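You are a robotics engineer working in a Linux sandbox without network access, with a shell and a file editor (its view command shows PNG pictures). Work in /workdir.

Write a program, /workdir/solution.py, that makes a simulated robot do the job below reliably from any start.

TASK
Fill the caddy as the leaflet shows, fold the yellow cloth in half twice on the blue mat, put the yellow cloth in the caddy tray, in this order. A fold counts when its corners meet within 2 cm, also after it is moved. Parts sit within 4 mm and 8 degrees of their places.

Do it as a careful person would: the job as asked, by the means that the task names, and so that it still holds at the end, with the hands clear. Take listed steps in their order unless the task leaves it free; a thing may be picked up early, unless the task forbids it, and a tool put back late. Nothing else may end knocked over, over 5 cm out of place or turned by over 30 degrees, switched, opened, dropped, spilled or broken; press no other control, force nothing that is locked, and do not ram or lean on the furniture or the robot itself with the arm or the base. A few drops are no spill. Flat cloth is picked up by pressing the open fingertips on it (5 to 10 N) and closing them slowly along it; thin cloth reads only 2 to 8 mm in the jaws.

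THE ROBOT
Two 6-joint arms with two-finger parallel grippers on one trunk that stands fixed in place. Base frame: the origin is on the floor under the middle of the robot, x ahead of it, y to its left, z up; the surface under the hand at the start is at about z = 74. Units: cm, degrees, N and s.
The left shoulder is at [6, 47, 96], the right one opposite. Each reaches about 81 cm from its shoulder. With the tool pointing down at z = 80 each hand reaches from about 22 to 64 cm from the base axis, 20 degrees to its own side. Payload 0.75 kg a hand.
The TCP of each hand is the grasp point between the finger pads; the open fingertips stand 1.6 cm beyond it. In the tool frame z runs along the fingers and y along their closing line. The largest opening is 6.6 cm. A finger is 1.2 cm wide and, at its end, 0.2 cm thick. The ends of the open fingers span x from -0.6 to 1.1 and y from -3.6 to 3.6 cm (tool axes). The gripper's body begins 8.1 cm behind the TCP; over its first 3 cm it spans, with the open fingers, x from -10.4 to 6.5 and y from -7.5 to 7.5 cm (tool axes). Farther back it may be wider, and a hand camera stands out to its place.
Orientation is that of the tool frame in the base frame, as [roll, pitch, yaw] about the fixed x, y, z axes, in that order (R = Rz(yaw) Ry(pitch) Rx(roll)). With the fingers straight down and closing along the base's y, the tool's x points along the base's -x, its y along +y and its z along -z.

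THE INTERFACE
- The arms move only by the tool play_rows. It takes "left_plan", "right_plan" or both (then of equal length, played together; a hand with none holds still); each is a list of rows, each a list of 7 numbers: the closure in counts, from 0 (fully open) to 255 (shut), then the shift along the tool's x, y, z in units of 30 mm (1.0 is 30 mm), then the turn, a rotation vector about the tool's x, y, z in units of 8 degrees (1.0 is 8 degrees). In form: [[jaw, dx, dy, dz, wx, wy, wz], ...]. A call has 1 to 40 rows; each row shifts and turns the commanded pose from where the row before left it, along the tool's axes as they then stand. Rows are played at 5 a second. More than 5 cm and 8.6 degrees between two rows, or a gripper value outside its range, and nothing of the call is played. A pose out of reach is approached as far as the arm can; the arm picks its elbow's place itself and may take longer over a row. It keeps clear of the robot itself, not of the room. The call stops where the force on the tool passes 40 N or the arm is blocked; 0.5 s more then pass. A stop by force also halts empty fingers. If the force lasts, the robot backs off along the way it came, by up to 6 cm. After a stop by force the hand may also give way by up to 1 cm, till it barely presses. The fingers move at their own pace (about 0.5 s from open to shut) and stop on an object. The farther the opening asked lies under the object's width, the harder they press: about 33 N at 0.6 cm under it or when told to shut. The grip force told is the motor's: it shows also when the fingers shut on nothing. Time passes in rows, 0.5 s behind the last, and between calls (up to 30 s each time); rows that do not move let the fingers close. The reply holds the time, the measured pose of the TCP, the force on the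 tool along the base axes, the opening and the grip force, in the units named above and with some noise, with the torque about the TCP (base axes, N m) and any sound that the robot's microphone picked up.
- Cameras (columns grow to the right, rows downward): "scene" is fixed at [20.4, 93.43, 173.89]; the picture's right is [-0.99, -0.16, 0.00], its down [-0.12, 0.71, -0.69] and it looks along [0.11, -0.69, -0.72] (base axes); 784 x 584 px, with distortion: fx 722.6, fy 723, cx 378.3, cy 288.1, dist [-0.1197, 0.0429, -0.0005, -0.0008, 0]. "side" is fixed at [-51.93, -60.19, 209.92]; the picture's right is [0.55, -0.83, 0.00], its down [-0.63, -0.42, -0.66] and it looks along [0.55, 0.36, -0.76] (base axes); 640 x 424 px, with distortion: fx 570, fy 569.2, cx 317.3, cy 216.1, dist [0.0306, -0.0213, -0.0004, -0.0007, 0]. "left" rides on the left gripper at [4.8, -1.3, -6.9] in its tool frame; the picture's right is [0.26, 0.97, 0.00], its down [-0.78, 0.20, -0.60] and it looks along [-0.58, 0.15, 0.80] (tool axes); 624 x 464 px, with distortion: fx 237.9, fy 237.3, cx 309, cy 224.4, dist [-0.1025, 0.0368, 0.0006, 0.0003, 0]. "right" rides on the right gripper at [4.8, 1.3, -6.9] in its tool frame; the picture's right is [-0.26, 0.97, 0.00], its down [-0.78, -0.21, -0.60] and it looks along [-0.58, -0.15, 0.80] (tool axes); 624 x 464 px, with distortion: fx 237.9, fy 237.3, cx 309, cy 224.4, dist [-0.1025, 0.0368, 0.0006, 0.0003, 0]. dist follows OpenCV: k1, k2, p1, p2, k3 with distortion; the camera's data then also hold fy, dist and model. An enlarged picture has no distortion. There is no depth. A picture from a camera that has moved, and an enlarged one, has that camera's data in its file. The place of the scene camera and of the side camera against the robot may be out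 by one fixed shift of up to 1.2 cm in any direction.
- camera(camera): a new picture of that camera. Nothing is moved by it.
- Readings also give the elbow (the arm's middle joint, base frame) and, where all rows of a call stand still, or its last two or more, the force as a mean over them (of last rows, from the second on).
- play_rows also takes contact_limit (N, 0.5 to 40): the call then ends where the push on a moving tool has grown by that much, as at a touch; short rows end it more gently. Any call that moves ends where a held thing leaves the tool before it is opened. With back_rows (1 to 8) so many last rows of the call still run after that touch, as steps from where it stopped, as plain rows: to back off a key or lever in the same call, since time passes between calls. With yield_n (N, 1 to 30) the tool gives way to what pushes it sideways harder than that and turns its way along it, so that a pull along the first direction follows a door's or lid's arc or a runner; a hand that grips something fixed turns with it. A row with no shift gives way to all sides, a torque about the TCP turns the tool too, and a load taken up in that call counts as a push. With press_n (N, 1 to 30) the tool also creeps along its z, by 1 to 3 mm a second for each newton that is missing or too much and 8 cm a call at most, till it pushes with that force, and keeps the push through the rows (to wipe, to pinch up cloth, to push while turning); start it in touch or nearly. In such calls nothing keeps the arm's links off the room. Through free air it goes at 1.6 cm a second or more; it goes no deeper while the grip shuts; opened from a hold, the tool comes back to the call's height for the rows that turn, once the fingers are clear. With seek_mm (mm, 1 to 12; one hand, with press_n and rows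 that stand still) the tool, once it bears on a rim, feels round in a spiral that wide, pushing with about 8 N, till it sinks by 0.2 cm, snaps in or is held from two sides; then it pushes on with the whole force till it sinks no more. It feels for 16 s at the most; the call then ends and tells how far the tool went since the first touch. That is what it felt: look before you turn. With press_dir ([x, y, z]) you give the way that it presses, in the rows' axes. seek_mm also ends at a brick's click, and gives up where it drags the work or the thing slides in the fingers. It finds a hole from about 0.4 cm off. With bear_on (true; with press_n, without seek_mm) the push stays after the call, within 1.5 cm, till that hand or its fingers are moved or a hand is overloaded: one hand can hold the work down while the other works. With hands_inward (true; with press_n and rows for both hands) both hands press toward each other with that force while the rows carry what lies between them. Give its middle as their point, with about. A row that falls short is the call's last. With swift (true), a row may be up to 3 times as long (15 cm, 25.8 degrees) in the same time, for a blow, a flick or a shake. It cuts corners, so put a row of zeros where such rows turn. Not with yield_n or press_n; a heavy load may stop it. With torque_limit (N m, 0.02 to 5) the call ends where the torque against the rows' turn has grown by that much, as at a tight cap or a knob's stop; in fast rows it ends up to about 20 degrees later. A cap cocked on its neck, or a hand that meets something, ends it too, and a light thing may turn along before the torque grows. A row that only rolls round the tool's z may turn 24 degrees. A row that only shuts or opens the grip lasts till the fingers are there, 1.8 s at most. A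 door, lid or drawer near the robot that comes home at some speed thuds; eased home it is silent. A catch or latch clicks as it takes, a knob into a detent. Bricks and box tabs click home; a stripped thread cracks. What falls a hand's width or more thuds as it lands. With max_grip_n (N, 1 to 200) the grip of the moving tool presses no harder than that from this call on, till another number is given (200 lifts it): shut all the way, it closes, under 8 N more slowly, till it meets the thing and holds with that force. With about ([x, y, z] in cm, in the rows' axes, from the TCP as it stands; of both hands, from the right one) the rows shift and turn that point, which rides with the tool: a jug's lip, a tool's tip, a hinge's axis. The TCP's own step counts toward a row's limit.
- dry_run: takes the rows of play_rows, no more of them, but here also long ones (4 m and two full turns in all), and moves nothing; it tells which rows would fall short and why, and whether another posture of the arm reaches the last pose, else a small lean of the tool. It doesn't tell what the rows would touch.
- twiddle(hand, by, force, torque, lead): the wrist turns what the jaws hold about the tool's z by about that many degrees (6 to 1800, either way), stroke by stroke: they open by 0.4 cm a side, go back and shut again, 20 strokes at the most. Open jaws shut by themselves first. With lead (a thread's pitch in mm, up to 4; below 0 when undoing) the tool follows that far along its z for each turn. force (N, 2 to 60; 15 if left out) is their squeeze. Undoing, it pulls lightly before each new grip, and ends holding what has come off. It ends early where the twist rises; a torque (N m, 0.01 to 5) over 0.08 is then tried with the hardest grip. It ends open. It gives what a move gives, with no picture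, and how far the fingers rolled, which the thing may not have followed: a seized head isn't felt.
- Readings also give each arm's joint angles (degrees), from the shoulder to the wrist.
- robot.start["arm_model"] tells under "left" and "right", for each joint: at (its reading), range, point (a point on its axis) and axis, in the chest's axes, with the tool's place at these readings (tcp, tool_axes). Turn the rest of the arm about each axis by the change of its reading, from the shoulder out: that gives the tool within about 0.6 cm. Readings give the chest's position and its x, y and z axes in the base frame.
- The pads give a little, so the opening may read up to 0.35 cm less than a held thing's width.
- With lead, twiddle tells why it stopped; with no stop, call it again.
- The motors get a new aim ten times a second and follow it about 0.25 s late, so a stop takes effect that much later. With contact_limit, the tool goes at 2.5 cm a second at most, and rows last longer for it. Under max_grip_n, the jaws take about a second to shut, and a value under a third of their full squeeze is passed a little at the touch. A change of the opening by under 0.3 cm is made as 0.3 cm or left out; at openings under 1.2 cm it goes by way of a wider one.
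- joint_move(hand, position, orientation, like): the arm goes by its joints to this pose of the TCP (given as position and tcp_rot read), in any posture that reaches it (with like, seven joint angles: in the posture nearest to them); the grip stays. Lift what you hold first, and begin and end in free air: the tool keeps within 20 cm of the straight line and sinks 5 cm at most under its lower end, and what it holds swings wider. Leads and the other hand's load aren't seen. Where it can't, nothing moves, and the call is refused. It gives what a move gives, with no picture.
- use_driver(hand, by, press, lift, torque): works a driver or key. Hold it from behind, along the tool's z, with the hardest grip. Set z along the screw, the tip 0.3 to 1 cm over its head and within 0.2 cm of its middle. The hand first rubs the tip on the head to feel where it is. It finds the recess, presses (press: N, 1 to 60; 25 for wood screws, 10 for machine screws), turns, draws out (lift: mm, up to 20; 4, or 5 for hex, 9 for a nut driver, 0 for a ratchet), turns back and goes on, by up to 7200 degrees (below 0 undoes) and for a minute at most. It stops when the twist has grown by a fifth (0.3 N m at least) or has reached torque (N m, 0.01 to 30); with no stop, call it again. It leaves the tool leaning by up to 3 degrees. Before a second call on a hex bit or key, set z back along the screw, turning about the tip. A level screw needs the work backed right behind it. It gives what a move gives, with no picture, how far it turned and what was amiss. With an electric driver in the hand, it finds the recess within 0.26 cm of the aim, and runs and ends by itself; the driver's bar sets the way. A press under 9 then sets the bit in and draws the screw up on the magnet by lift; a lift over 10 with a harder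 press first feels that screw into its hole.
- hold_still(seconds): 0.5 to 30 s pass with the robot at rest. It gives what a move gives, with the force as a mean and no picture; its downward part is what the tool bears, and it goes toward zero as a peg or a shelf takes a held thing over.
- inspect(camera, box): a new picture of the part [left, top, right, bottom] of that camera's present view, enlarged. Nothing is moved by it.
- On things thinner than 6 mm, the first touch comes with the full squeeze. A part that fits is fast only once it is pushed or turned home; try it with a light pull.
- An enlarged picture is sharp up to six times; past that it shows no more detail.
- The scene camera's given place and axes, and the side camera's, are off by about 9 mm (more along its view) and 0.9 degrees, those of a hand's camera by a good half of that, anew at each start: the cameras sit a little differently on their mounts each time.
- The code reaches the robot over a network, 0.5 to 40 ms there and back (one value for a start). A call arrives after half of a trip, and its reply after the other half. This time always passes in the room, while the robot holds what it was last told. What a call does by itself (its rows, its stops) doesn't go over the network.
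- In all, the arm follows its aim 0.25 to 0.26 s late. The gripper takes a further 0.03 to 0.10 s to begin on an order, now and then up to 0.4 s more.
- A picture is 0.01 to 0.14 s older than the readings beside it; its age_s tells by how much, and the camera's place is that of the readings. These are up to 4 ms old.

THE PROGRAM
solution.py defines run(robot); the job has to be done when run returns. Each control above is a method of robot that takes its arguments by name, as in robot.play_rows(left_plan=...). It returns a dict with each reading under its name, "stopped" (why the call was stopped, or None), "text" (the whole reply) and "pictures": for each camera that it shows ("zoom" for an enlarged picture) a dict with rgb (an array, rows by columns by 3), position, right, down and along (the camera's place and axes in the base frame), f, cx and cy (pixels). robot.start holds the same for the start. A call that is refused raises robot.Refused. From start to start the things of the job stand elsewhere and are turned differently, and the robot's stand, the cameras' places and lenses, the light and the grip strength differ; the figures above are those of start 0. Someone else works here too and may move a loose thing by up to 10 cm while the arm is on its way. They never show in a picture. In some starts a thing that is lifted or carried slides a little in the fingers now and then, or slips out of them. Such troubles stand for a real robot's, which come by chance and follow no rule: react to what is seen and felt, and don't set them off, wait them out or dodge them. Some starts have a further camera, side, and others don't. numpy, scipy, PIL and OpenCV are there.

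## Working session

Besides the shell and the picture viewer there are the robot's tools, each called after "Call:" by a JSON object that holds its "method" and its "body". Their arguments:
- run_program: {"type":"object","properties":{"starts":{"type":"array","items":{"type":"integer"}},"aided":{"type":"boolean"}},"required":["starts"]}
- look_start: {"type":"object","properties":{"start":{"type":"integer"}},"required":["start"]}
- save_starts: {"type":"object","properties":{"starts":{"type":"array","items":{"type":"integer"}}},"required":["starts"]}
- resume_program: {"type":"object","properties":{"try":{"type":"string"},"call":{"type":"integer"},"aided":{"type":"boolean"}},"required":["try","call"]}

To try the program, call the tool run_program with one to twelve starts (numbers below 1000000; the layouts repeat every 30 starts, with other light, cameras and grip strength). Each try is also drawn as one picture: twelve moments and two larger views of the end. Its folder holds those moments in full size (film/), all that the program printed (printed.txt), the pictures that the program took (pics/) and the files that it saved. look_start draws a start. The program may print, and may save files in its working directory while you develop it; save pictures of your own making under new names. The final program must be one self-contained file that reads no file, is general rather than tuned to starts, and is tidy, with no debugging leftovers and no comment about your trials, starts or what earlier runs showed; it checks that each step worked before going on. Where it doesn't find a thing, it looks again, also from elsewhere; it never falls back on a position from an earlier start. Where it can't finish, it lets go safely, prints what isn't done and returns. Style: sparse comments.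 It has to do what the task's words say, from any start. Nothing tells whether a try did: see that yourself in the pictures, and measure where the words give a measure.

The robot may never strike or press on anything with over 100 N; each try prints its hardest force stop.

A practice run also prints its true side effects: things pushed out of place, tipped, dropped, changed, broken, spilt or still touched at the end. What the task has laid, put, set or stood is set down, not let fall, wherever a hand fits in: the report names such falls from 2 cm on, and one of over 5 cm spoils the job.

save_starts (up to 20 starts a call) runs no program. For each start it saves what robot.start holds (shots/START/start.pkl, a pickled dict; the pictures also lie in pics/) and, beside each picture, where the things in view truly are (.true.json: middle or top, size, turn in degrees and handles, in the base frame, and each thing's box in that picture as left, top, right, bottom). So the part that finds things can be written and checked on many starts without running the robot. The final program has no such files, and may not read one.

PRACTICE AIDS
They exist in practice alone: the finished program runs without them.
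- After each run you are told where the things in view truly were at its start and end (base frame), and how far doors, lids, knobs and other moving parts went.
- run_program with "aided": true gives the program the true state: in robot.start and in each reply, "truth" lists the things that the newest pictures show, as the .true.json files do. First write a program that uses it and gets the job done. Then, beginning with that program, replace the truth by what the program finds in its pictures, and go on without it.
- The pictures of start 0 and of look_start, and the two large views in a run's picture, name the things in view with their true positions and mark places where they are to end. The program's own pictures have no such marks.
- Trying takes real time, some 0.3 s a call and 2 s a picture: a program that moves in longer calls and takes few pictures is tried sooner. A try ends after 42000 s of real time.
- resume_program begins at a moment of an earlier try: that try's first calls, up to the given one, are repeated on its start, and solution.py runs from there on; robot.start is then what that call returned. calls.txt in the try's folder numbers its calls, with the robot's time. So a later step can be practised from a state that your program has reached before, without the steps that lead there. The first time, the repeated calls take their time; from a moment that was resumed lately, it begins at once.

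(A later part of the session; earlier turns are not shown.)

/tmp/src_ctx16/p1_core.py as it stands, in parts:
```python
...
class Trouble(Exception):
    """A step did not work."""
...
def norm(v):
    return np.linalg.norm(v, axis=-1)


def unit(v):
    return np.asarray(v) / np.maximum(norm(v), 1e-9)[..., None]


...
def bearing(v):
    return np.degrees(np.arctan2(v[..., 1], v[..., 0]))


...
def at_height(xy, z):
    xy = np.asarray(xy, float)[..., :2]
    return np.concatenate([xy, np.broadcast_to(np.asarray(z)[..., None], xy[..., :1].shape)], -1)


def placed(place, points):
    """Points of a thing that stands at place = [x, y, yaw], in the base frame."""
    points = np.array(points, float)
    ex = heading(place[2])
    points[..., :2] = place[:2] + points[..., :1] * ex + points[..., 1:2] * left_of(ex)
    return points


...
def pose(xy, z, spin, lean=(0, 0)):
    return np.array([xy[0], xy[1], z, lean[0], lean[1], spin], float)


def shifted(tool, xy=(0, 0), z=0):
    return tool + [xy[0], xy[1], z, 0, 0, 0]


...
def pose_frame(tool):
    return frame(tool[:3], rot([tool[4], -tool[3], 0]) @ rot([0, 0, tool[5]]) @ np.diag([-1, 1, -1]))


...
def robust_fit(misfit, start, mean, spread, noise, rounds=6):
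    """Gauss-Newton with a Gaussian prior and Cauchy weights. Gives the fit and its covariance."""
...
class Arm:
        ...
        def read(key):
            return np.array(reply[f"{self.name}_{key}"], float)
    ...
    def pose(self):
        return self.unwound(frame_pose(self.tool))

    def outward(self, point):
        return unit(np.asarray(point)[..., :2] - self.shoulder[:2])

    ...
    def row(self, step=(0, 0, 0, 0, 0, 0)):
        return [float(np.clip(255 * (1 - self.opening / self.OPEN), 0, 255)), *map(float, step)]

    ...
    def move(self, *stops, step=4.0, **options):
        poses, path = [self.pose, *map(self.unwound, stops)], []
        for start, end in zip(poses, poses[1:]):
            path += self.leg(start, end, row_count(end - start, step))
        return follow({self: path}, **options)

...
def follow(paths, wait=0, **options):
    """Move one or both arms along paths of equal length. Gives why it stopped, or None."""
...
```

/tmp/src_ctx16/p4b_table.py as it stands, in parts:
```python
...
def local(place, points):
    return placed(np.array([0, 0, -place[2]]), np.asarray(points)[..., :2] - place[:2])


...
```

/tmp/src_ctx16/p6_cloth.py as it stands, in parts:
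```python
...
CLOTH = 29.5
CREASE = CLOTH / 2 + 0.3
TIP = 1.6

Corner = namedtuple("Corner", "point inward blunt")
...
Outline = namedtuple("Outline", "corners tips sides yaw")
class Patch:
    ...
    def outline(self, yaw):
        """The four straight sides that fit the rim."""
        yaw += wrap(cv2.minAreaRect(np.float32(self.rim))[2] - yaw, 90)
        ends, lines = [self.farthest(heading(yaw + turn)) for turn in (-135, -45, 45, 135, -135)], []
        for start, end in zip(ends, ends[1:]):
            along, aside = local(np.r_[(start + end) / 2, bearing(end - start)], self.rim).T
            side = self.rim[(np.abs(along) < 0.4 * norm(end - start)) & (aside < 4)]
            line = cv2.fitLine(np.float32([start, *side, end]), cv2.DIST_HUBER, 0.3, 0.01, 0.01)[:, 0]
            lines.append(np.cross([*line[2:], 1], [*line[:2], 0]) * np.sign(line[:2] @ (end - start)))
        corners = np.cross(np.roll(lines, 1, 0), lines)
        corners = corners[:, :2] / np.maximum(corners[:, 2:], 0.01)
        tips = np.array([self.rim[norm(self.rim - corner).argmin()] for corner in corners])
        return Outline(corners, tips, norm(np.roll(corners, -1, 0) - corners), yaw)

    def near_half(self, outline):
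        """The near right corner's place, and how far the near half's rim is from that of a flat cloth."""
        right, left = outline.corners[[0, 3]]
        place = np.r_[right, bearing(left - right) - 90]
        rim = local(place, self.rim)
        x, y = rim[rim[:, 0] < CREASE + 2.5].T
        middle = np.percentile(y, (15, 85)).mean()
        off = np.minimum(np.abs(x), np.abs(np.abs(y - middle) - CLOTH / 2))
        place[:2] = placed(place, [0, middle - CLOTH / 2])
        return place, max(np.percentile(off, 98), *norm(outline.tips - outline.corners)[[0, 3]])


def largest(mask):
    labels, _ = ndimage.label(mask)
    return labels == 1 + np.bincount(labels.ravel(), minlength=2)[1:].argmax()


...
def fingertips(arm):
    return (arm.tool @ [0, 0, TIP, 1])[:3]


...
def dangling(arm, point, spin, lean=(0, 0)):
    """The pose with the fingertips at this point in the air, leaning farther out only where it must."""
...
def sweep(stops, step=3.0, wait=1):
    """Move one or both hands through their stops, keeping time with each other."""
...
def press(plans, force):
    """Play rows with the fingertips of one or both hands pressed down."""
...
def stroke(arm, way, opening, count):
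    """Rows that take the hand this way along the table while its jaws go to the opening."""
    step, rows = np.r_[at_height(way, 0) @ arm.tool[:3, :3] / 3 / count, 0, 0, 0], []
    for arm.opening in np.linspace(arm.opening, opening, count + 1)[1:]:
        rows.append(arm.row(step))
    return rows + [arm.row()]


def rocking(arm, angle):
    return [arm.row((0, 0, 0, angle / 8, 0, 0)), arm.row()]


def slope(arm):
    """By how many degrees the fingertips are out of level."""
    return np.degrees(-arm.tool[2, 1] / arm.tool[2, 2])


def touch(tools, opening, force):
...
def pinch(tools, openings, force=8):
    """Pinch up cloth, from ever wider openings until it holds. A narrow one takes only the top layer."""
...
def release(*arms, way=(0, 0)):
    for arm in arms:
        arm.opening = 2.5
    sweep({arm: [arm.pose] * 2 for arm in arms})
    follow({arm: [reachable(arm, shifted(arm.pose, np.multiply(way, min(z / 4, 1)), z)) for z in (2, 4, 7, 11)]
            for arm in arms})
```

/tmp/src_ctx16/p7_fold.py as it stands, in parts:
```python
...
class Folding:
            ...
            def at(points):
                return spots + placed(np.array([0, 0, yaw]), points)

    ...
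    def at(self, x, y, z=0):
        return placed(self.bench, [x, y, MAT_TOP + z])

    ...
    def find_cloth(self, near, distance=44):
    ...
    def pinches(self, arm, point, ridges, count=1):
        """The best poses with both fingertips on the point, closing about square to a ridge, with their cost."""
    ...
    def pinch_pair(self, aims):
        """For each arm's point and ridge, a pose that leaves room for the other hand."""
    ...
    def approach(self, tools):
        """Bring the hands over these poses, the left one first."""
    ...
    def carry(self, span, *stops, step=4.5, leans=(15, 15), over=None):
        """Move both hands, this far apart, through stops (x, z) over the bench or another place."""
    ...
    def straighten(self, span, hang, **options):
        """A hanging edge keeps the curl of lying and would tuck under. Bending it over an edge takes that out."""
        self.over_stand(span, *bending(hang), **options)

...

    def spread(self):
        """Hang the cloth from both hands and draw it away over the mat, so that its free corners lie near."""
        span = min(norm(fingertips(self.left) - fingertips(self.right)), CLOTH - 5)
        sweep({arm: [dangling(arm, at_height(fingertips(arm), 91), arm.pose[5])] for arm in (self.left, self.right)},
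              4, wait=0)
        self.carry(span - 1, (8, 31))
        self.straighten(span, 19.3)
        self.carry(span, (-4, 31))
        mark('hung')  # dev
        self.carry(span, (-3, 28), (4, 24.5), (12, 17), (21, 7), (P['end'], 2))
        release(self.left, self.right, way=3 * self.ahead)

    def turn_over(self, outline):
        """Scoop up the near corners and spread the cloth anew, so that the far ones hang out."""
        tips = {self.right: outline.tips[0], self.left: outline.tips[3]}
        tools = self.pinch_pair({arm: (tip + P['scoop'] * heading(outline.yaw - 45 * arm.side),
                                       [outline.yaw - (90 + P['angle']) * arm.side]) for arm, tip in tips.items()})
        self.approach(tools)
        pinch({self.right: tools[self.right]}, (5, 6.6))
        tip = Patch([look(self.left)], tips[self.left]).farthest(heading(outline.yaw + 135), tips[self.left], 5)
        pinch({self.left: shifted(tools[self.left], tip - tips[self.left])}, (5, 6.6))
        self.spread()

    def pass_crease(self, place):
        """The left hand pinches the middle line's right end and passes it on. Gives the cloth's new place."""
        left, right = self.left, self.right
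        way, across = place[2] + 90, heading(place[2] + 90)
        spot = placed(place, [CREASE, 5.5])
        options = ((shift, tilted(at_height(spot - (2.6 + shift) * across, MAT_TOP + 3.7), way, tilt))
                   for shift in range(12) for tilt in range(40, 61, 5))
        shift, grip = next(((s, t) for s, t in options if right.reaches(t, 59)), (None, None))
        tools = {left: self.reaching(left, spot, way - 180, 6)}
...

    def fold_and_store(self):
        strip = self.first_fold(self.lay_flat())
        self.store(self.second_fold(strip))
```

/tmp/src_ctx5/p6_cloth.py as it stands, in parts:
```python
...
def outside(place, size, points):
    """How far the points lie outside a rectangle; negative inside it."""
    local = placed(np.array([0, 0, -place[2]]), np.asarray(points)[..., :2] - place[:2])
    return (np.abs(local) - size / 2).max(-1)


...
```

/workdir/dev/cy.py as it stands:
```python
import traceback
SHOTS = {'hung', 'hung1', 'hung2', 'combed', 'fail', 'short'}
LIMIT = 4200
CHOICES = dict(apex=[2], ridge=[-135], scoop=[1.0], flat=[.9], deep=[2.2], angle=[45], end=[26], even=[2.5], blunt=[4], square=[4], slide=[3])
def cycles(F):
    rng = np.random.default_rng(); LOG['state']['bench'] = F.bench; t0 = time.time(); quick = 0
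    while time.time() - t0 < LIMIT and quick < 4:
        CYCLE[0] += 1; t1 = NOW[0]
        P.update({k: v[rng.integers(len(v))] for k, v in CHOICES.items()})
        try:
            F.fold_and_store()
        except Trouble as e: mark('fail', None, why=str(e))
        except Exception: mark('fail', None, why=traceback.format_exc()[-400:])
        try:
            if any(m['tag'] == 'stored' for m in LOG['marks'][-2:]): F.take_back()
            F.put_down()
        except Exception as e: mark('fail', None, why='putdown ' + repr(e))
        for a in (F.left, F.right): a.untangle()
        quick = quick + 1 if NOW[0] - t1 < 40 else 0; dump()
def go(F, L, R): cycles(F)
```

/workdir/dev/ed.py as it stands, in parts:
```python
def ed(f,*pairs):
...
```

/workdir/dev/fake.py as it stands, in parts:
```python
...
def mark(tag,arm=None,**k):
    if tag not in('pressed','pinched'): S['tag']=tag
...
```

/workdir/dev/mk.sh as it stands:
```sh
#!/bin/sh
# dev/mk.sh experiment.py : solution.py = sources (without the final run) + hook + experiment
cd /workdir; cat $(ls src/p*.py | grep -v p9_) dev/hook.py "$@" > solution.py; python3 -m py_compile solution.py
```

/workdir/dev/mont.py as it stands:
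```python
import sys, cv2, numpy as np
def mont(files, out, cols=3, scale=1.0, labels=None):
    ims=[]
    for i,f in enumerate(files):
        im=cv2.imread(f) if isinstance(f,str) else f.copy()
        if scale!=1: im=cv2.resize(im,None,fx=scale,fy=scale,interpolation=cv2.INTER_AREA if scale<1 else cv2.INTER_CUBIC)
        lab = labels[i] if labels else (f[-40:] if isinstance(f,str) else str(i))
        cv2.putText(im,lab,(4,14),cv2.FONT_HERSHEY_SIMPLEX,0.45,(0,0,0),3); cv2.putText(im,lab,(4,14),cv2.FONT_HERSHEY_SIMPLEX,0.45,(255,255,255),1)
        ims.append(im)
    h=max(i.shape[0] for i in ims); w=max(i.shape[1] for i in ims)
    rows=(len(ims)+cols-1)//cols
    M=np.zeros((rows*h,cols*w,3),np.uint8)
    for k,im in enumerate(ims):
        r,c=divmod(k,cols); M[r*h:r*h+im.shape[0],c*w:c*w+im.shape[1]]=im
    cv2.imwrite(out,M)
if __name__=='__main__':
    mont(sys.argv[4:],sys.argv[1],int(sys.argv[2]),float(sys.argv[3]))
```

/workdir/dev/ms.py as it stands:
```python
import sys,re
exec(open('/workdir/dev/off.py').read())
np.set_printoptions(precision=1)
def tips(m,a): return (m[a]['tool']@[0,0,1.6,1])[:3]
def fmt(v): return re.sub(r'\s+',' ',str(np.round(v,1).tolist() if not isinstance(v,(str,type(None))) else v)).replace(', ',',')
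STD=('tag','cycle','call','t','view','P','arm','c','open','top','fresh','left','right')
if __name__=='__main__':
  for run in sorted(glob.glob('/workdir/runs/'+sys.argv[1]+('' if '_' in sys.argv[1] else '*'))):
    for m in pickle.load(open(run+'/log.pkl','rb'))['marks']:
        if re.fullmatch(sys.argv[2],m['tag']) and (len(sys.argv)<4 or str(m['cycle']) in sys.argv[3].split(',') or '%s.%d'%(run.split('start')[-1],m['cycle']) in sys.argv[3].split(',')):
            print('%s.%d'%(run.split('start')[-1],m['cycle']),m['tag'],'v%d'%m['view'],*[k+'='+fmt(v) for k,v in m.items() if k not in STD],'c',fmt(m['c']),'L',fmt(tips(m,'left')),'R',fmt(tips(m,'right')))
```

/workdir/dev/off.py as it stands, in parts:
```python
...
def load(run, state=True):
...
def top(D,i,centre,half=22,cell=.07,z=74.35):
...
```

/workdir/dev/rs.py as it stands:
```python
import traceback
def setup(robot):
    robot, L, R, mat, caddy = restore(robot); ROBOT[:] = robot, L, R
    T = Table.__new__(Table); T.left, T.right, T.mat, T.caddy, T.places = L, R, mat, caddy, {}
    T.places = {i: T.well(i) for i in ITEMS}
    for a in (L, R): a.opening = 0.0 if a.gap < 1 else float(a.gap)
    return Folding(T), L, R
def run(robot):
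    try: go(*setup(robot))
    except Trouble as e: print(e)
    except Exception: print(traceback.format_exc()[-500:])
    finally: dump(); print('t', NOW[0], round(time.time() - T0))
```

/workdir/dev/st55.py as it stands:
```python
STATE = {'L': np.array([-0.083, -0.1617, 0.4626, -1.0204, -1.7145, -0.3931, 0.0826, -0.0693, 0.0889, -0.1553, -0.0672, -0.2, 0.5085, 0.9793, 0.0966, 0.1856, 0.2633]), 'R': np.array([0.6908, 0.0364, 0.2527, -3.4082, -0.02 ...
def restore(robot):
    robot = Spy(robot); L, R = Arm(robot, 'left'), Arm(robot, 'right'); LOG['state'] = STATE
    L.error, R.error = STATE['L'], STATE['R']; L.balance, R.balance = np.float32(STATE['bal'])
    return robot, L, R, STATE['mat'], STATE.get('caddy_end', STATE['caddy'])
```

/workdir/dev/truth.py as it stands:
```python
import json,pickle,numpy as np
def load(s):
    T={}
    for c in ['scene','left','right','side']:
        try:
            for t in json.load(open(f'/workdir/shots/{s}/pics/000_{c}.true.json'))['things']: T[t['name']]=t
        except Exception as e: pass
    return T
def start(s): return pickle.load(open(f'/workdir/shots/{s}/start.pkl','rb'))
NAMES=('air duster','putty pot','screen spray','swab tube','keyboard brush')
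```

View /workdir/view/a.png

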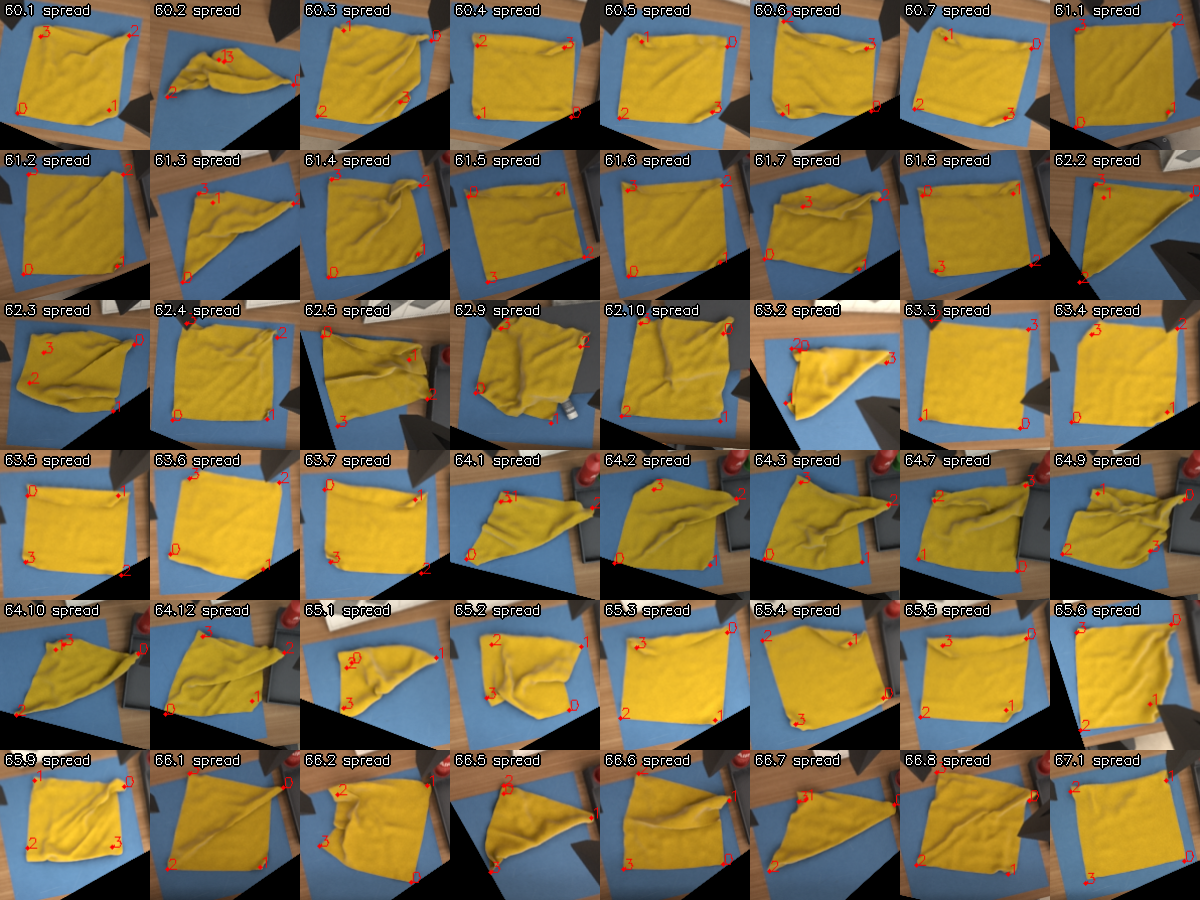

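```bash
cd /workdir && cat dev/ed.py && cat > /tmp/e.py <<'EOF'
exec(open('/workdir/dev/ed.py').read())
ed('src/p6_cloth.py',
 ('    def near_half(self, outline):', 'def largest(mask):'),
'''    def square(self, outline):
        """The place of the near right corner if the cloth lay open, with its near edge where it is."""
        def misfit(place):
            x, y = local(place, self.rim[::2]).T
            off = np.max([-x, x - CLOTH, -y, y - CLOTH], 0)
            return np.maximum(off, 3 * off)

        right, left = outline.corners[[0, 3]]
        yaw = bearing(left - right) - 90
        starts = [np.r_[corner, yaw] for corner in (right, left - CLOTH * unit(left - right))]
        places = [robust_fit(misfit, start, start, (2, 2, 5), 0.2)[0] for start in starts]
        return min(places, key=lambda place: np.minimum(np.abs(misfit(place)), 1).sum())

    def nearest(self, points):
        return self.rim[KDTree(self.rim).query(points)[1]]


''',
 'CREASE = CLOTH / 2 + 0.3\n', 'CREASE = CLOTH / 2\nCORNERS = CLOTH * np.array([(0, 0), (1, 0), (1, 1), (0, 1)])\n',
 '''        tips = np.array([self.rim[norm(self.rim - corner).argmin()] for corner in corners])
        return Outline(corners, tips,''', '''        return Outline(corners, self.nearest(corners),''')
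ed('src/p7_fold.py',
 ('    def spread(self):', '    def pass_crease'),
'''    def spread(self, hang):
        """Hang the cloth from both hands and draw it away over the mat, so that its free corners lie near."""
        span = min(norm(fingertips(self.left) - fingertips(self.right)), CLOTH - 5)
        sweep({arm: [dangling(arm, at_height(fingertips(arm), 91), arm.pose[5])] for arm in (self.left, self.right)},
              4, wait=0)
        self.carry(span - 1, (8, hang + 5))
        self.straighten(span, hang - 7)
        self.carry(span, (-4, hang + 5))
        mark('hung')  # dev
        self.carry(span, (-3, hang + 2), (4, hang - 2), (12, hang - 9), (hang - 5, 7), (hang, 2))
        release(self.left, self.right, way=3 * self.ahead)

    def turn_over(self, outline):
        """Pinch up the near edge and spread the cloth anew. What was tucked under then lies on top."""
        spots = {}
        for arm, corner, tip in zip((self.right, self.left), outline.corners[[0, 3]], outline.tips[[0, 3]]):
            corner = tip + min(norm(corner - tip), 1.5) * unit(corner - tip)
            spots[arm] = placed(np.r_[corner, outline.yaw], [P['hem'], -P['side'] * arm.side])
        tools = self.pinch_pair({arm: (spot, [outline.yaw - 90 * arm.side]) for arm, spot in spots.items()})
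        self.approach(tools)
        pinch(tools, (P['open'], 5))
        self.spread(CLOTH - P['hem'] - 1.8)

    def smooth(self, corner, tip, diagonal):
        """One fingertip holds the cloth while the other strokes it out, from its tip to the corner's place."""
        way, options = unit(unit(corner - tip) + diagonal), []
        spot = corner - max(2.2 * norm(corner - tip) + 1.4, 6.3) * way
        for arm in (self.left, self.right):
            with suppress(Trouble):
                cost, tool = self.pinches(arm, spot + 3.3 * way, bearing(way) + np.array([90, -90]))[0]
                options.append((cost + 3 * (arm is self.right), arm, tool))
        if options:
            _, arm, tool = min(options, key=first)
            side = np.sign(pose_frame(tool)[:2, 1] @ way)
            way = side * unit(pose_frame(tool)[:2, 1])
            tools = {arm: shifted(tool, -2.6 * way)}
            self.approach(tools)
            touch(tools, 1.3, 4)
            press({arm: rocking(arm, slope(arm) - 3 * side) + stroke(arm, 2.6 * way, arm.OPEN, 6)
                   + rocking(arm, 4.5 * side)}, 4)
            arm.move(shifted(arm.pose, z=4))

    def smooth_corners(self, patch):
        """Stroke out the corners for as long as that helps. Gives the cloth, its place and how far it is from flat."""
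        before = np.full(4, 5.5)
        while True:
            place = patch.square(patch.outline(self.yaw))
            corners = placed(place, CORNERS)
            tips = patch.nearest(corners)
            lacks = norm(corners - tips)
            off = np.abs(outside(np.r_[corners.mean(0), place[2]], CLOTH, patch.rim))
            mark('seen', None, lacks=lacks, off=np.percentile(off, (30, 98)), place=place, area=patch.area / 8.7)  # dev
            worst = np.argmax(lacks * (lacks < before - 0.3))
            if not P['lack'] < lacks[worst] < before[worst] - 0.3 or np.percentile(off, 30) > 0.5:
                return patch, place, max(*lacks, np.percentile(off, 98))
            before[worst] = lacks[worst]
            self.smooth(corners[worst], tips[worst], unit(corners[worst] - corners.mean(0)))
            patch = self.find_cloth(placed(place, [12, 14]))

''',
 ('            self.spread()\n            patch = self.find_cloth(self.at(11, 14)[:2])\n        for count', '    def fold_and_store'),
'''            self.spread(CLOTH - 3.3)
            patch = self.find_cloth(self.at(11, 14)[:2])
        for count in range(5):
            mark('spread' if count == 0 else 'turned', None, area=patch.area / 8.7)  # dev
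            patch, place, amiss = self.smooth_corners(patch)
            mark('smoothed', None, amiss=amiss, place=place)  # dev
            if amiss < P['flat']:
                return place
            outline = patch.outline(self.yaw)
            if patch.area < 0.55 * CLOTH ** 2 or norm(outline.tips[0] - outline.tips[3]) < 18:
                break
            self.fresh = False
            self.turn_over(outline)
            self.fresh = True
            patch = self.find_cloth(self.at(11, 14)[:2])
        raise Trouble("the cloth does not lie flat")

''')
EOF
python3 /tmp/e.py && cat > /tmp/x.py <<'EOF'
def go(F, L, R):
    P.update({k: v[0] for k, v in CHOICES.items()}); P.update(hem=3.1, side=2.5, open=4, lack=0.7)
    patch = F.find_cloth(F.at(12, 14)[:2])
    for k in range(2):
        CYCLE[0] += 1
        F.turn_over(patch.outline(F.yaw))
        patch, place, amiss = F.smooth_corners(F.find_cloth(F.at(11, 14)[:2]))
EOF
dev/mk.sh dev/st55.py dev/rs.py dev/cy.py /tmp/x.py; sed -n '/def square/,/def nearest/p' src/p6_cloth.py | head -5; cat dev/off.py | head -50
```

```text
def ed(f,*pairs):
    f='/workdir/'+f; s=open(f).read()
    for a,b in zip(pairs[::2],pairs[1::2]):
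        if isinstance(a,tuple):
            i=s.index(a[0]); j=s.index(a[1],i) if a[1] else len(s); s=s[:i]+b+s[j:]
        else:
            assert s.count(a)==1,(s.count(a),a); s=s.replace(a,b)
    open(f,'w').write(s)
    def square(self, outline):
        """The place of the near right corner if the cloth lay open, with its near edge where it is."""
        def misfit(place):
            x, y = local(place, self.rim[::2]).T
            off = np.max([-x, x - CLOTH, -y, y - CLOTH], 0)
import sys, glob, pickle, os
sys.path.insert(0,'/workdir/dev')
exec(''.join(open(f).read() for f in sorted(glob.glob('/workdir/src/p*.py'))))
from mont import mont
import truth as TR
np.set_printoptions(precision=2,suppress=True,linewidth=200)
class Rb: pass
def load(run, state=True):
    run = sorted(glob.glob('/workdir/runs/'+run))[-1]
    D=pickle.load(open(run+'/log.pkl','rb')); rb=Rb(); rb.start=D['start']
    arms={n:Arm(rb,n) for n in ('left','right')}
    if state and 'state' in D: arms['left'].error=D['state']['L']; arms['right'].error=D['state']['R']
    if state and 'bal' in D.get('state',{}): arms['left'].balance,arms['right'].balance=D['state']['bal']
    fs=[f for f in sorted(glob.glob(run+'/pics/*.png'),key=lambda f:int(f.split('/')[-1].split('_')[0])) if '/000_' not in f][-len(D['views']):]
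    def view(i):
        l=D['views'][i]; a=arms[l['cam']]; a.note(l['reply'])
        v=View(a,dict(l['pic'],rgb=cv2.imread(fs[i])[...,::-1].copy())); v.call=l['call']; v.truth={t['name']:t for t in l['reply'].get('truth') or []}; v.tool=a.tool; v.log=l; v.file=fs[i]
        return v
    D.update(arms=arms,view=view,n=len(D['views']),files=fs,run=run)
    return D
def bgr(v): return cv2.imread(v.file)
def dots(im,px,col=(0,0,255),r=1,k=1):
    for p in np.reshape(px,(-1,2)):
        if np.abs(p).max()<5000: cv2.circle(im,(int((p[0]*k+(k-1)/2)*16),int((p[1]*k+(k-1)/2)*16)),int(r*16),col,-1,cv2.LINE_AA,4)
def top(D,i,centre,half=22,cell=.07,z=74.35):
    l=D['views'][i]; sp=grid((0,0),half,cell); sp=np.stack([centre[0]-sp[...,1],centre[1]-sp[...,0]],-1)
    if l['cam'] in D['arms']: v=D['view'](i); cam=v.frame
    else: v=View(D['arms']['left'],dict(l['pic'],rgb=cv2.imread(D['files'][i]))); cam=v.reading
    im=np.uint8(sample(cv2.imread(D['files'][i]),v.project(at_height(sp,z),cam)))
    for t in l['reply'].get('truth') or []:
        if t['name']=='yellow cloth':
            for n,c in enumerate(t['own_corners']):
                p=(int((centre[1]-c[1]+half)/cell),int((centre[0]-c[0]+half)/cell)); cv2.circle(im,p,2,(0,0,255),-1); cv2.putText(im,str(n),p,0,.5,(0,0,255))
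    return im
def marked(D,i):
    im=cv2.imread(D['files'][i])
    if D['views'][i]['cam'] in D['arms']:
        v=D['view'](i)
        if 'yellow cloth' in v.truth: dots(im,v.project(np.array(v.truth['yellow cloth']['own_corners'])),(0,0,255),2.5)
    return im
```

Call:
{"method": "resume_program", "body": {"try": "068_start55", "call": 326, "aided": true}}

```text
start 55: the program ran to its end; ended at 804 s after 181 calls; force stops 0; side effects: none; picture: runs/091_start55/film.png
truly, at the start (base frame, cm): air duster middle [30.6, -3.7, 79.9], turned -101.0 degrees; putty pot middle [28.4, -20.5, 76.8], turned 137.0 degrees; screen spray middle [32.1, -10.4, 79.3], turned 51.0 degrees; swab tube middle [29.6, 2.0, 78.0], turned 95.0 degrees; keyboard brush middle [26.2, -9.1, 77.8], turned -59.0 degrees; yellow cloth middle [55.0, 25.1, 76.1], its own corners [[43.8, 27.1, 75.4], [48.0, 23.1, 74.3], [58.9, 15.5, 74.3], [61.8, 37.7, 74.4]], 30% lying open; blue mat top [50.3, 23.5, 74.2], turned -98.0 degrees; caddy tray top [47.4, -11.4, 74.4], turned -98.0 degrees; caddy middle [50.3, -11.8, 75.5], turned -98.0 degrees
truly, at the end (base frame, cm): air duster middle [61.0, -6.7, 80.3], turned -157.0 degrees; putty pot middle [60.1, -11.9, 77.2], turned 99.0 degrees; screen spray middle [59.3, -16.6, 79.7], turned 106.0 degrees; swab tube middle [58.4, -20.9, 78.4], turned 101.0 degrees; keyboard brush middle [57.7, -24.6, 78.2], turned -49.0 degrees; yellow cloth middle [49.6, 20.0, 74.4], its own corners [[66.3, 32.3, 75.2], [53.3, 6.6, 75.2], [33.7, 7.0, 74.3], [37.6, 36.4, 74.3]], 89% lying open; blue mat top [50.3, 23.5, 74.2], turned -98.0 degrees; caddy tray top [46.3, -12.6, 74.4], turned -101.0 degrees; caddy middle [49.3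, -13.2, 75.5], turned -101.0 degrees; fan carton middle [49.6, 57.4, 75.2], turned -91.0 degrees
truly, parts that move: white spares box right front ear turns from 90 (shut) to 0 (open) degrees: -0 at the start, -0 to -0 on the way, -0 at the end; white spares box right side turns from 90 (shut) to 0 (open) degrees: 0 at the start, 0 to 0 on the way, 0 at the end; white spares box right back ear turns from 90 (shut) to 0 (open) degrees: 0 at the start, 0 to 0 on the way, 0 at the end; white spares box right lid wing turns from 90 (shut) to 0 (open) degrees: 0 at the start, 0 to 0 on the way, 0 at the end
t 804.0 390
```

```bash
cd /workdir && python3 dev/ms.py 091 'seen|pinched' | sed 's/ c \[.*//' ; python3 dev/tt.py 091 seen 5 21
```

```text
55.1 pinched v4 opening=4 gap=[2.2,2.2]
55.1 seen v8 lacks=[0.9,4.3,4.9,0.2] off=[0.2,4.8] place=[33.7,7.5,-8.1] area=83.6
55.1 seen v11 lacks=[0.8,4.4,4.0,0.2] off=[0.1,4.6] place=[33.9,7.8,-9.0] area=84.8
55.1 seen v14 lacks=[0.8,3.1,3.9,0.2] off=[0.1,3.4] place=[33.6,7.6,-9.3] area=88.8
55.1 seen v17 lacks=[0.8,3.1,3.4,0.2] off=[0.1,3.5] place=[33.7,7.8,-9.7] area=88.3
55.1 seen v20 lacks=[0.8,3.1,3.6,0.1] off=[0.1,3.6] place=[33.7,7.8,-9.8] area=88.1
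55.1 seen v23 lacks=[0.7,3.1,3.7,0.2] off=[0.1,3.5] place=[33.7,7.8,-9.9] area=88.0
55.2 pinched v25 opening=4 gap=[2.2,2.2]
55.2 seen v30 lacks=[0.4,6.4,4.5,0.4] off=[0.1,6.2] place=[33.9,6.5,-6.7] area=80.4
55.2 seen v33 lacks=[0.3,5.9,2.8,0.5] off=[0.2,4.9] place=[33.9,6.5,-7.0] area=85.0
55.2 seen v36 lacks=[0.4,5.9,1.8,0.5] off=[0.1,4.7] place=[33.8,6.5,-7.2] area=86.1
55.2 seen v40 lacks=[0.3,5.9,1.1,0.5] off=[0.1,4.6] place=[33.8,6.6,-7.3] area=86.7
55.2 seen v44 lacks=[0.4,5.9,0.8,0.5] off=[0.1,4.7] place=[33.8,6.6,-7.3] area=86.7
55.2 seen v47 lacks=[0.5,5.9,0.6,0.4] off=[0.1,4.7] place=[33.8,6.6,-7.7] area=87.2
12
```

View /workdir/view/a.png

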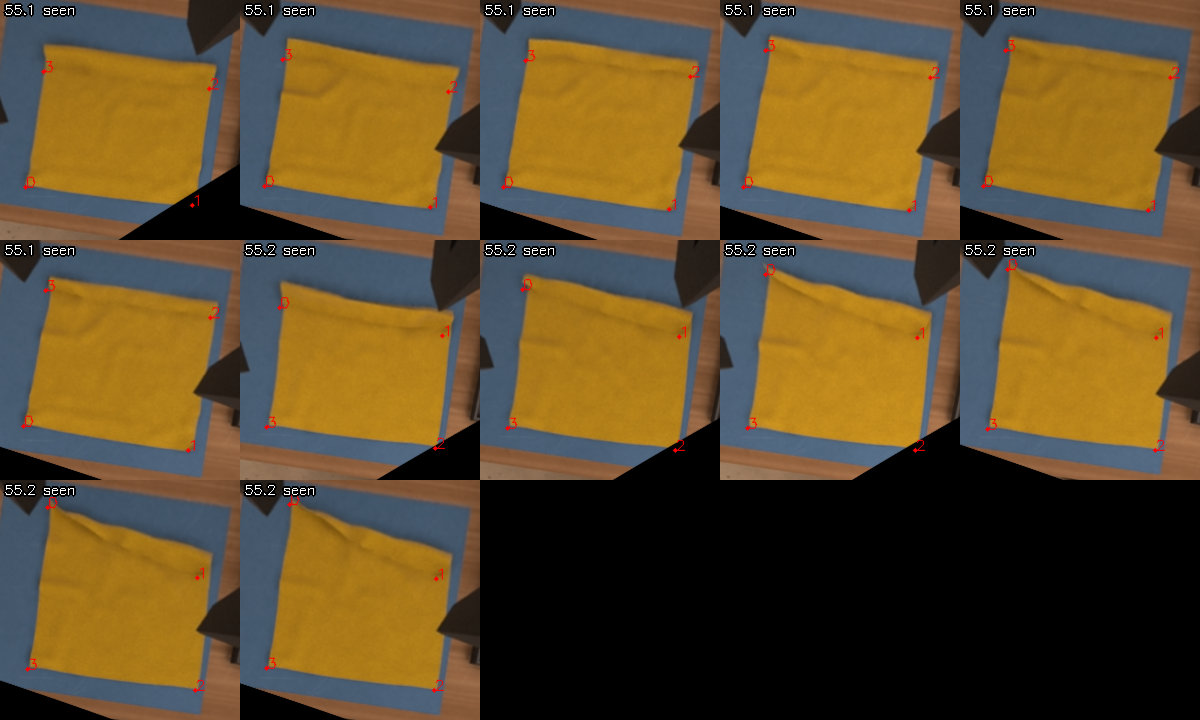

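```bash
cd /workdir && cat > dev/lc.py <<'EOF'
import sys,re
exec(open('/workdir/dev/off.py').read())
# lc.py RUN [cycles]: true corners minus ideal ones, in the fitted place's axes
for run in sorted(glob.glob('/workdir/runs/'+sys.argv[1]+('' if '_' in sys.argv[1] else '*'))):
    for m in pickle.load(open(run+'/log.pkl','rb'))['marks']:
        name='%s.%d'%(run.split('start')[-1],m['cycle'])
        if m['tag']=='seen' and (len(sys.argv)<3 or name in sys.argv[2].split(',')):
            c=np.c_[local(m['place'],m['c']),m['c'][:,2]-74.3]; c=c[norm(c[None,:,:2]-CORNERS[:,None]).argmin(1)]-at_height(CORNERS,0)
            print(name,' '.join('%.1f'%l for l in m['lacks']),'|',' '.join('(%.1f %.1f %.1f)'%tuple(p) for p in c))
EOF
python3 dev/lc.py 091
```

```text
55.1 0.9 4.3 4.9 0.2 | (0.6 0.6 1.1) (-8.4 0.4 0.2) (-9.4 0.1 0.2) (-0.4 0.3 0.8)
55.1 0.8 4.4 4.0 0.2 | (0.4 0.6 1.1) (-8.6 0.7 0.2) (-7.5 0.6 0.1) (-0.4 0.3 0.8)
55.1 0.8 3.1 3.9 0.2 | (0.4 0.7 1.1) (-5.6 0.8 0.3) (-7.6 0.1 0.2) (-0.5 0.3 0.8)
55.1 0.8 3.1 3.4 0.2 | (0.4 0.6 1.2) (-5.7 0.7 0.2) (-5.7 0.6 0.2) (-0.4 0.3 0.8)
55.1 0.8 3.1 3.6 0.1 | (0.4 0.6 1.2) (-5.7 0.7 0.2) (-5.9 0.5 0.2) (-0.4 0.3 0.8)
55.1 0.7 3.1 3.7 0.2 | (0.4 0.6 1.2) (-5.7 0.7 0.2) (-5.9 0.5 0.2) (-0.4 0.3 0.8)
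55.2 0.4 6.4 4.5 0.4 | (-0.4 0.4 0.0) (-10.1 1.3 1.0) (-8.6 0.7 0.6) (-0.2 0.5 0.0)
55.2 0.3 5.9 2.8 0.5 | (-0.3 0.3 0.0) (-10.1 2.1 0.9) (-5.2 0.8 1.5) (-0.0 0.5 0.0)
55.2 0.4 5.9 1.8 0.5 | (-0.2 0.3 0.0) (-10.2 2.4 0.8) (-2.4 0.7 2.1) (-0.1 0.5 0.0)
55.2 0.3 5.9 1.1 0.5 | (-0.1 0.3 0.0) (-10.2 2.6 0.9) (-1.6 0.5 1.9) (-0.2 0.4 0.0)
55.2 0.4 5.9 0.8 0.5 | (-0.2 0.3 0.0) (-10.2 2.5 0.9) (-1.3 0.4 1.6) (-0.2 0.4 0.0)
55.2 0.5 5.9 0.6 0.4 | (-0.1 0.3 0.0) (-10.2 2.6 0.9) (-0.7 0.3 0.9) (-0.2 0.5 0.0)
```

```bash
cd /workdir
cat > /tmp/x.py <<'EOF'
def wipe(F, holder, spot, arm, start, end, force=1):
    tools = F.pinch_pair({holder: (spot, [bearing(holder.outward(spot))]), arm: (end, [bearing(arm.outward(end))])})
    tools[arm] = shifted(tools[arm], start - end)
    F.approach(tools)
    touch({holder: tools[holder]}, 2.5, 8)
    holder.press([holder.row()] * 3, 14, bear_on=True)
    touch({arm: tools[arm]}, 1.3, force)
    mark('w0', None, f=np.array([arm.force, holder.force]))
    press({arm: stroke(arm, end - start, 1.3, int(norm(end - start) / 0.8))}, force)
    mark('w1', None, f=np.array([arm.force, holder.force]), off=fingertips(arm)[:2] - end)
    follow({a: [shifted(a.pose, z=z) for z in (2, 5)] for a in tools})
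def seen(F):
    patch = F.find_cloth(F.at(12, 14)[:2])
    place = patch.square(patch.outline(F.yaw)); corners = placed(place, CORNERS)
    mark('seen', None, lacks=norm(corners - patch.nearest(corners)), place=place)
    return place
def go(F, L, R):
    P.update({k: v[0] for k, v in CHOICES.items()}); P.update(hem=3.1, side=2.5, open=4, lack=0.7)
    patch = F.find_cloth(F.at(12, 14)[:2])
    F.turn_over(patch.outline(F.yaw))
    for a, b in (((18, 24), (31, 29)), ((18, 5), (31, 0.5)), ((20, 20), (30.5, 30.5))):
        p = seen(F)
        wipe(F, R, placed(p, [3, 8]), L, placed(p, a), placed(p, b))
    seen(F)
EOF
dev/mk.sh dev/st55.py dev/rs.py dev/cy.py /tmp/x.py
```

```text
(no output)
```

Call:
{"method": "resume_program", "body": {"try": "068_start55", "call": 326, "aided": true}}

```text
start 55: the program ran to its end; ended at 629 s after 75 calls; force stops 0; side effects: none; picture: runs/092_start55/film.png
truly, at the start (base frame, cm): air duster middle [30.6, -3.7, 79.9], turned -101.0 degrees; putty pot middle [28.4, -20.5, 76.8], turned 137.0 degrees; screen spray middle [32.1, -10.4, 79.3], turned 51.0 degrees; swab tube middle [29.6, 2.0, 78.0], turned 95.0 degrees; keyboard brush middle [26.2, -9.1, 77.8], turned -59.0 degrees; yellow cloth middle [55.0, 25.1, 76.1], its own corners [[43.8, 27.1, 75.4], [48.0, 23.1, 74.3], [58.9, 15.5, 74.3], [61.8, 37.7, 74.4]], 30% lying open; blue mat top [50.3, 23.5, 74.2], turned -98.0 degrees; caddy tray top [47.4, -11.4, 74.4], turned -98.0 degrees; caddy middle [50.3, -11.8, 75.5], turned -98.0 degrees
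truly, at the end (base frame, cm): air duster middle [61.0, -6.7, 80.3], turned -157.0 degrees; putty pot middle [60.1, -11.9, 77.2], turned 99.0 degrees; screen spray middle [59.3, -16.6, 79.7], turned 106.0 degrees; swab tube middle [58.4, -20.9, 78.4], turned 101.0 degrees; keyboard brush middle [57.7, -24.6, 78.2], turned -49.0 degrees; yellow cloth middle [54.0, 17.6, 74.4], its own corners [[40.0, 30.7, 74.9], [41.9, 1.7, 75.2], [61.7, 4.4, 74.5], [62.0, 33.7, 74.4]], 81% lying open; blue mat top [50.3, 23.5, 74.2], turned -98.0 degrees; caddy tray top [46.3, -12.6, 74.4], turned -101.0 degrees; caddy middle [49.3, -13.2, 75.5], turned -101.0 degrees
truly, parts that move: white spares box right front ear turns from 90 (shut) to 0 (open) degrees: -0 at the start, -0 to -0 on the way, -0 at the end; white spares box right side turns from 90 (shut) to 0 (open) degrees: 0 at the start, 0 to 0 on the way, 0 at the end; white spares box right back ear turns from 90 (shut) to 0 (open) degrees: 0 at the start, 0 to 0 on the way, 0 at the end; white spares box right lid wing turns from 90 (shut) to 0 (open) degrees: 0 at the start, 0 to 0 on the way, 0 at the end
a move was stopped
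t 629.5 163
```

```bash
cd /workdir && python3 dev/lc.py 092; python3 dev/ms.py 092 'w0|w1' | sed 's/ c \[.*//' ; python3 dev/tt.py 092 seen 4 21
```

```text
55.0 0.8 4.3 4.7 0.3 | (0.5 0.6 1.1) (-8.3 0.4 0.2) (-9.1 0.2 0.2) (-0.4 0.3 0.8)
55.0 1.3 5.5 1.4 3.4 | (0.2 1.5 1.1) (-10.0 1.7 0.2) (-4.4 1.0 0.1) (2.9 0.1 0.7)
55.0 w0 v8 f=[[-4.2,1.3,6.2],[-6.1,-12.6,14.5]]
55.0 w1 v8 f=[[-22.7,3.6,5.2],[-6.1,-12.6,14.5]] off=[-0.0,-0.7]
55.0 w0 v11 f=[[6.0,-2.8,4.9],[-7.4,-12.8,4.5]]
55.0 w1 v11 f=[[-7.0,1.7,9.8],[-7.4,-12.8,4.5]] off=[-6.6,2.5]
2
```

View /workdir/view/a.png

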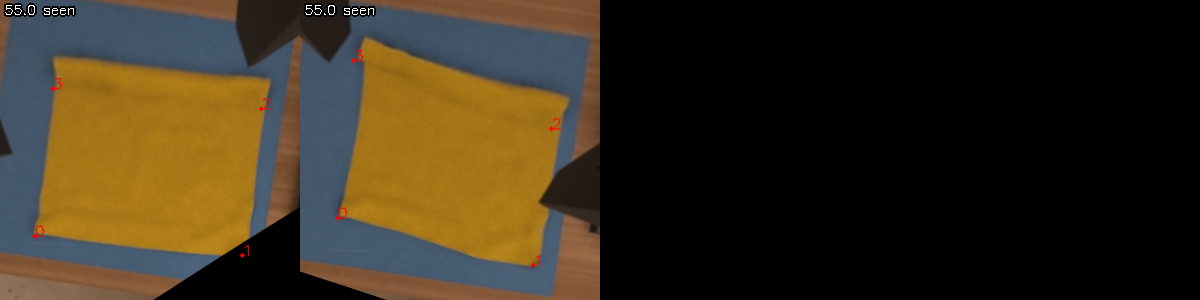

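```bash
cd /workdir
cat > dev/tr.py <<'EOF'
import sys,re
exec(open('/workdir/dev/off.py').read())
# triangle pinch statistics
def tips(m,a): return (m[a]['tool']@[0,0,1.6,1])[:3]
rows=[]
for run in sorted(glob.glob('/workdir/runs/'+sys.argv[1]+'*')):
    M=pickle.load(open(run+'/log.pkl','rb'))['marks']
    for k,m in enumerate(M):
        if m['tag']!='trail': continue
        rest=[x for x in M[k+1:] if x['cycle']==m['cycle']]; tags=[x['tag'] for x in rest]
        if 'paged' not in tags: continue
        i=tags.index('paged'); pg=rest[i]; pin=rest[i-1]; sp=rest[tags.index('spread')] if 'spread' in tags else None
        d=norm(m['c'][:,:2]-m['spot']); o=d.argsort(); e=np.sort(norm(pg['c']-tips(pg,'left')))
        rows.append(('%s.%d'%(run.split('start')[-1],m['cycle']),'soft' if o[0]%2 else 'stif',norm(m['c'][o[0]]-m['c'][o[1]]),pin['opening'],pin['gap'][0],e[0],e[1],100*sp['open'] if sp else 0,m['P'].get('apex'),m['P'].get('ridge')))
for r in sorted(rows,key=lambda r:(r[1],r[8],r[9],r[3])): print('%s %s ap%.1f o%.1f g%.1f d%.0f/%.0f S%.0f'%r[:8],end=' | ')
EOF
python3 dev/tr.py 090; python3 dev/tt.py 090 trail 8 22
```

```text
60.1 soft ap1.9 o2.8 g6.3 d4/23 S87 | 60.3 soft ap2.7 o2.8 g1.6 d2/20 S84 | 61.1 soft ap3.0 o2.8 g2.3 d3/22 S96 | 62.2 soft ap5.1 o2.8 g4.9 d1/3 S56 | 62.3 soft ap5.6 o2.8 g1.4 d6/20 S70 | 62.4 soft ap4.7 o2.8 g2.2 d3/22 S88 | 63.4 soft ap5.6 o2.8 g1.9 d1/23 S95 | 64.1 soft ap4.8 o2.8 g3.3 d0/3 S50 | 64.2 soft ap2.7 o2.8 g1.3 d4/22 S78 | 64.8 soft ap1.2 o2.8 g7.6 d5/23 S0 | 64.10 soft ap4.3 o2.8 g2.3 d2/3 S50 | 64.11 soft ap2.1 o2.8 g7.3 d3/22 S0 | 65.6 soft ap1.4 o2.8 g1.6 d1/18 S87 | 65.9 soft ap3.6 o2.8 g2.1 d3/21 S72 | 66.7 soft ap3.0 o2.8 g3.6 d1/4 S50 | 66.8 soft ap5.0 o2.8 g2.1 d3/24 S87 | 67.4 soft ap1.7 o2.8 g2.7 d2/21 S86 | 68.3 soft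 ap2.0 o2.8 g1.5 d3/23 S0 | 68.5 soft ap3.0 o2.8 g1.9 d1/24 S0 | 68.9 soft ap7.9 o2.8 g2.3 d4/5 S48 | 68.10 soft ap5.8 o2.8 g7.1 d4/18 S74 | 68.11 soft ap5.7 o2.8 g7.8 d4/17 S0 | 70.2 soft ap4.0 o2.8 g2.3 d3/23 S80 | 70.3 soft ap2.1 o2.8 g2.9 d2/3 S46 | 70.4 soft ap3.6 o2.8 g1.2 d3/24 S83 | 71.3 soft ap5.0 o2.8 g1.5 d5/23 S81 | 71.6 soft ap1.5 o2.8 g2.7 d3/22 S74 | 61.2 soft ap1.3 o3.1 g2.0 d3/25 S96 | 61.3 soft ap3.7 o3.1 g4.3 d2/4 S46 | 61.4 soft ap2.7 o3.1 g2.9 d3/21 S82 | 61.7 soft ap11.0 o3.1 g2.4 d5/22 S75 | 62.9 soft ap2.5 o3.1 g2.0 d4/19 S73 | 62.10 soft ap1.3 o3.1 g2.0 d1/20 S85 | 64.3 soft ap2.2 o3.1 g2.0 d3/21 S70 | 64.9 soft ap1.0 o3.1 g2.0 d4/19 S65 | 65.8 soft ap0.6 o3.1 g7.3 d3/22 S0 | 68.8 soft ap7.5 o3.1 g2.3 d4/4 S45 | 68.13 soft ap2.9 o3.1 g8.2 d5/16 S61 | 71.5 soft ap2.1 o3.1 g7.6 d4/22 S0 | 64.12 soft ap3.5 o3.4 g2.0 d3/19 S65 | 66.1 soft ap3.1 o3.4 g1.7 d3/21 S82 | 71.4 soft ap6.3 o3.4 g2.3 d4/19 S54 | 60.2 soft ap2.9 o3.8 g4.3 d4/6 S34 | 63.3 stif ap2.2 o2.8 g1.8 d4/19 S98 | 64.7 stif ap3.5 o2.8 g3.0 d3/22 S75 | 65.1 stif ap3.5 o2.8 g4.3 d2/6 S40 | 65.2 stif ap5.1 o2.8 g2.4 d1/19 S64 | 66.4 stif ap2.2 o2.8 g6.9 d4/22 S0 | 66.5 stif ap2.8 o2.8 g2.9 d1/2 S45 | 66.6 stif ap3.2 o2.8 g6.7 d4/23 S80 | 67.1 stif ap2.7 o2.8 g6.9 d4/22 S88 | 67.5 stif ap5.3 o2.8 g7.2 d4/23 S90 | 67.6 stif ap0.6 o2.8 g2.4 d3/21 S82 | 67.8 stif ap1.9 o2.8 g2.1 d3/3 S44 | 69.2 stif ap1.6 o2.8 g2.3 d2/23 S94 | 69.4 stif ap4.4 o2.8 g1.6 d3/22 S77 | 71.1 stif ap2.6 o2.8 g1.5 d2/3 S48 | 71.2 stif ap2.5 o2.8 g1.9 d4/23 S77 | 71.7 stif ap6.0 o2.8 g1.5 d3/21 S81 | 67.7 stif ap4.4 o3.1 g1.8 d4/21 S74 | 68.1 stif ap1.7 o3.1 g2.3 d4/4 S43 | 69.1 stif ap0.2 o3.1 g2.1 d3/19 S74 | 70.1 stif ap3.2 o3.1 g1.7 d2/21 S74 | 63.2 stif ap2.4 o3.4 g4.5 d2/4 S40 | 66.2 stif ap4.4 o3.4 g2.1 d3/22 S81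 | 73
```

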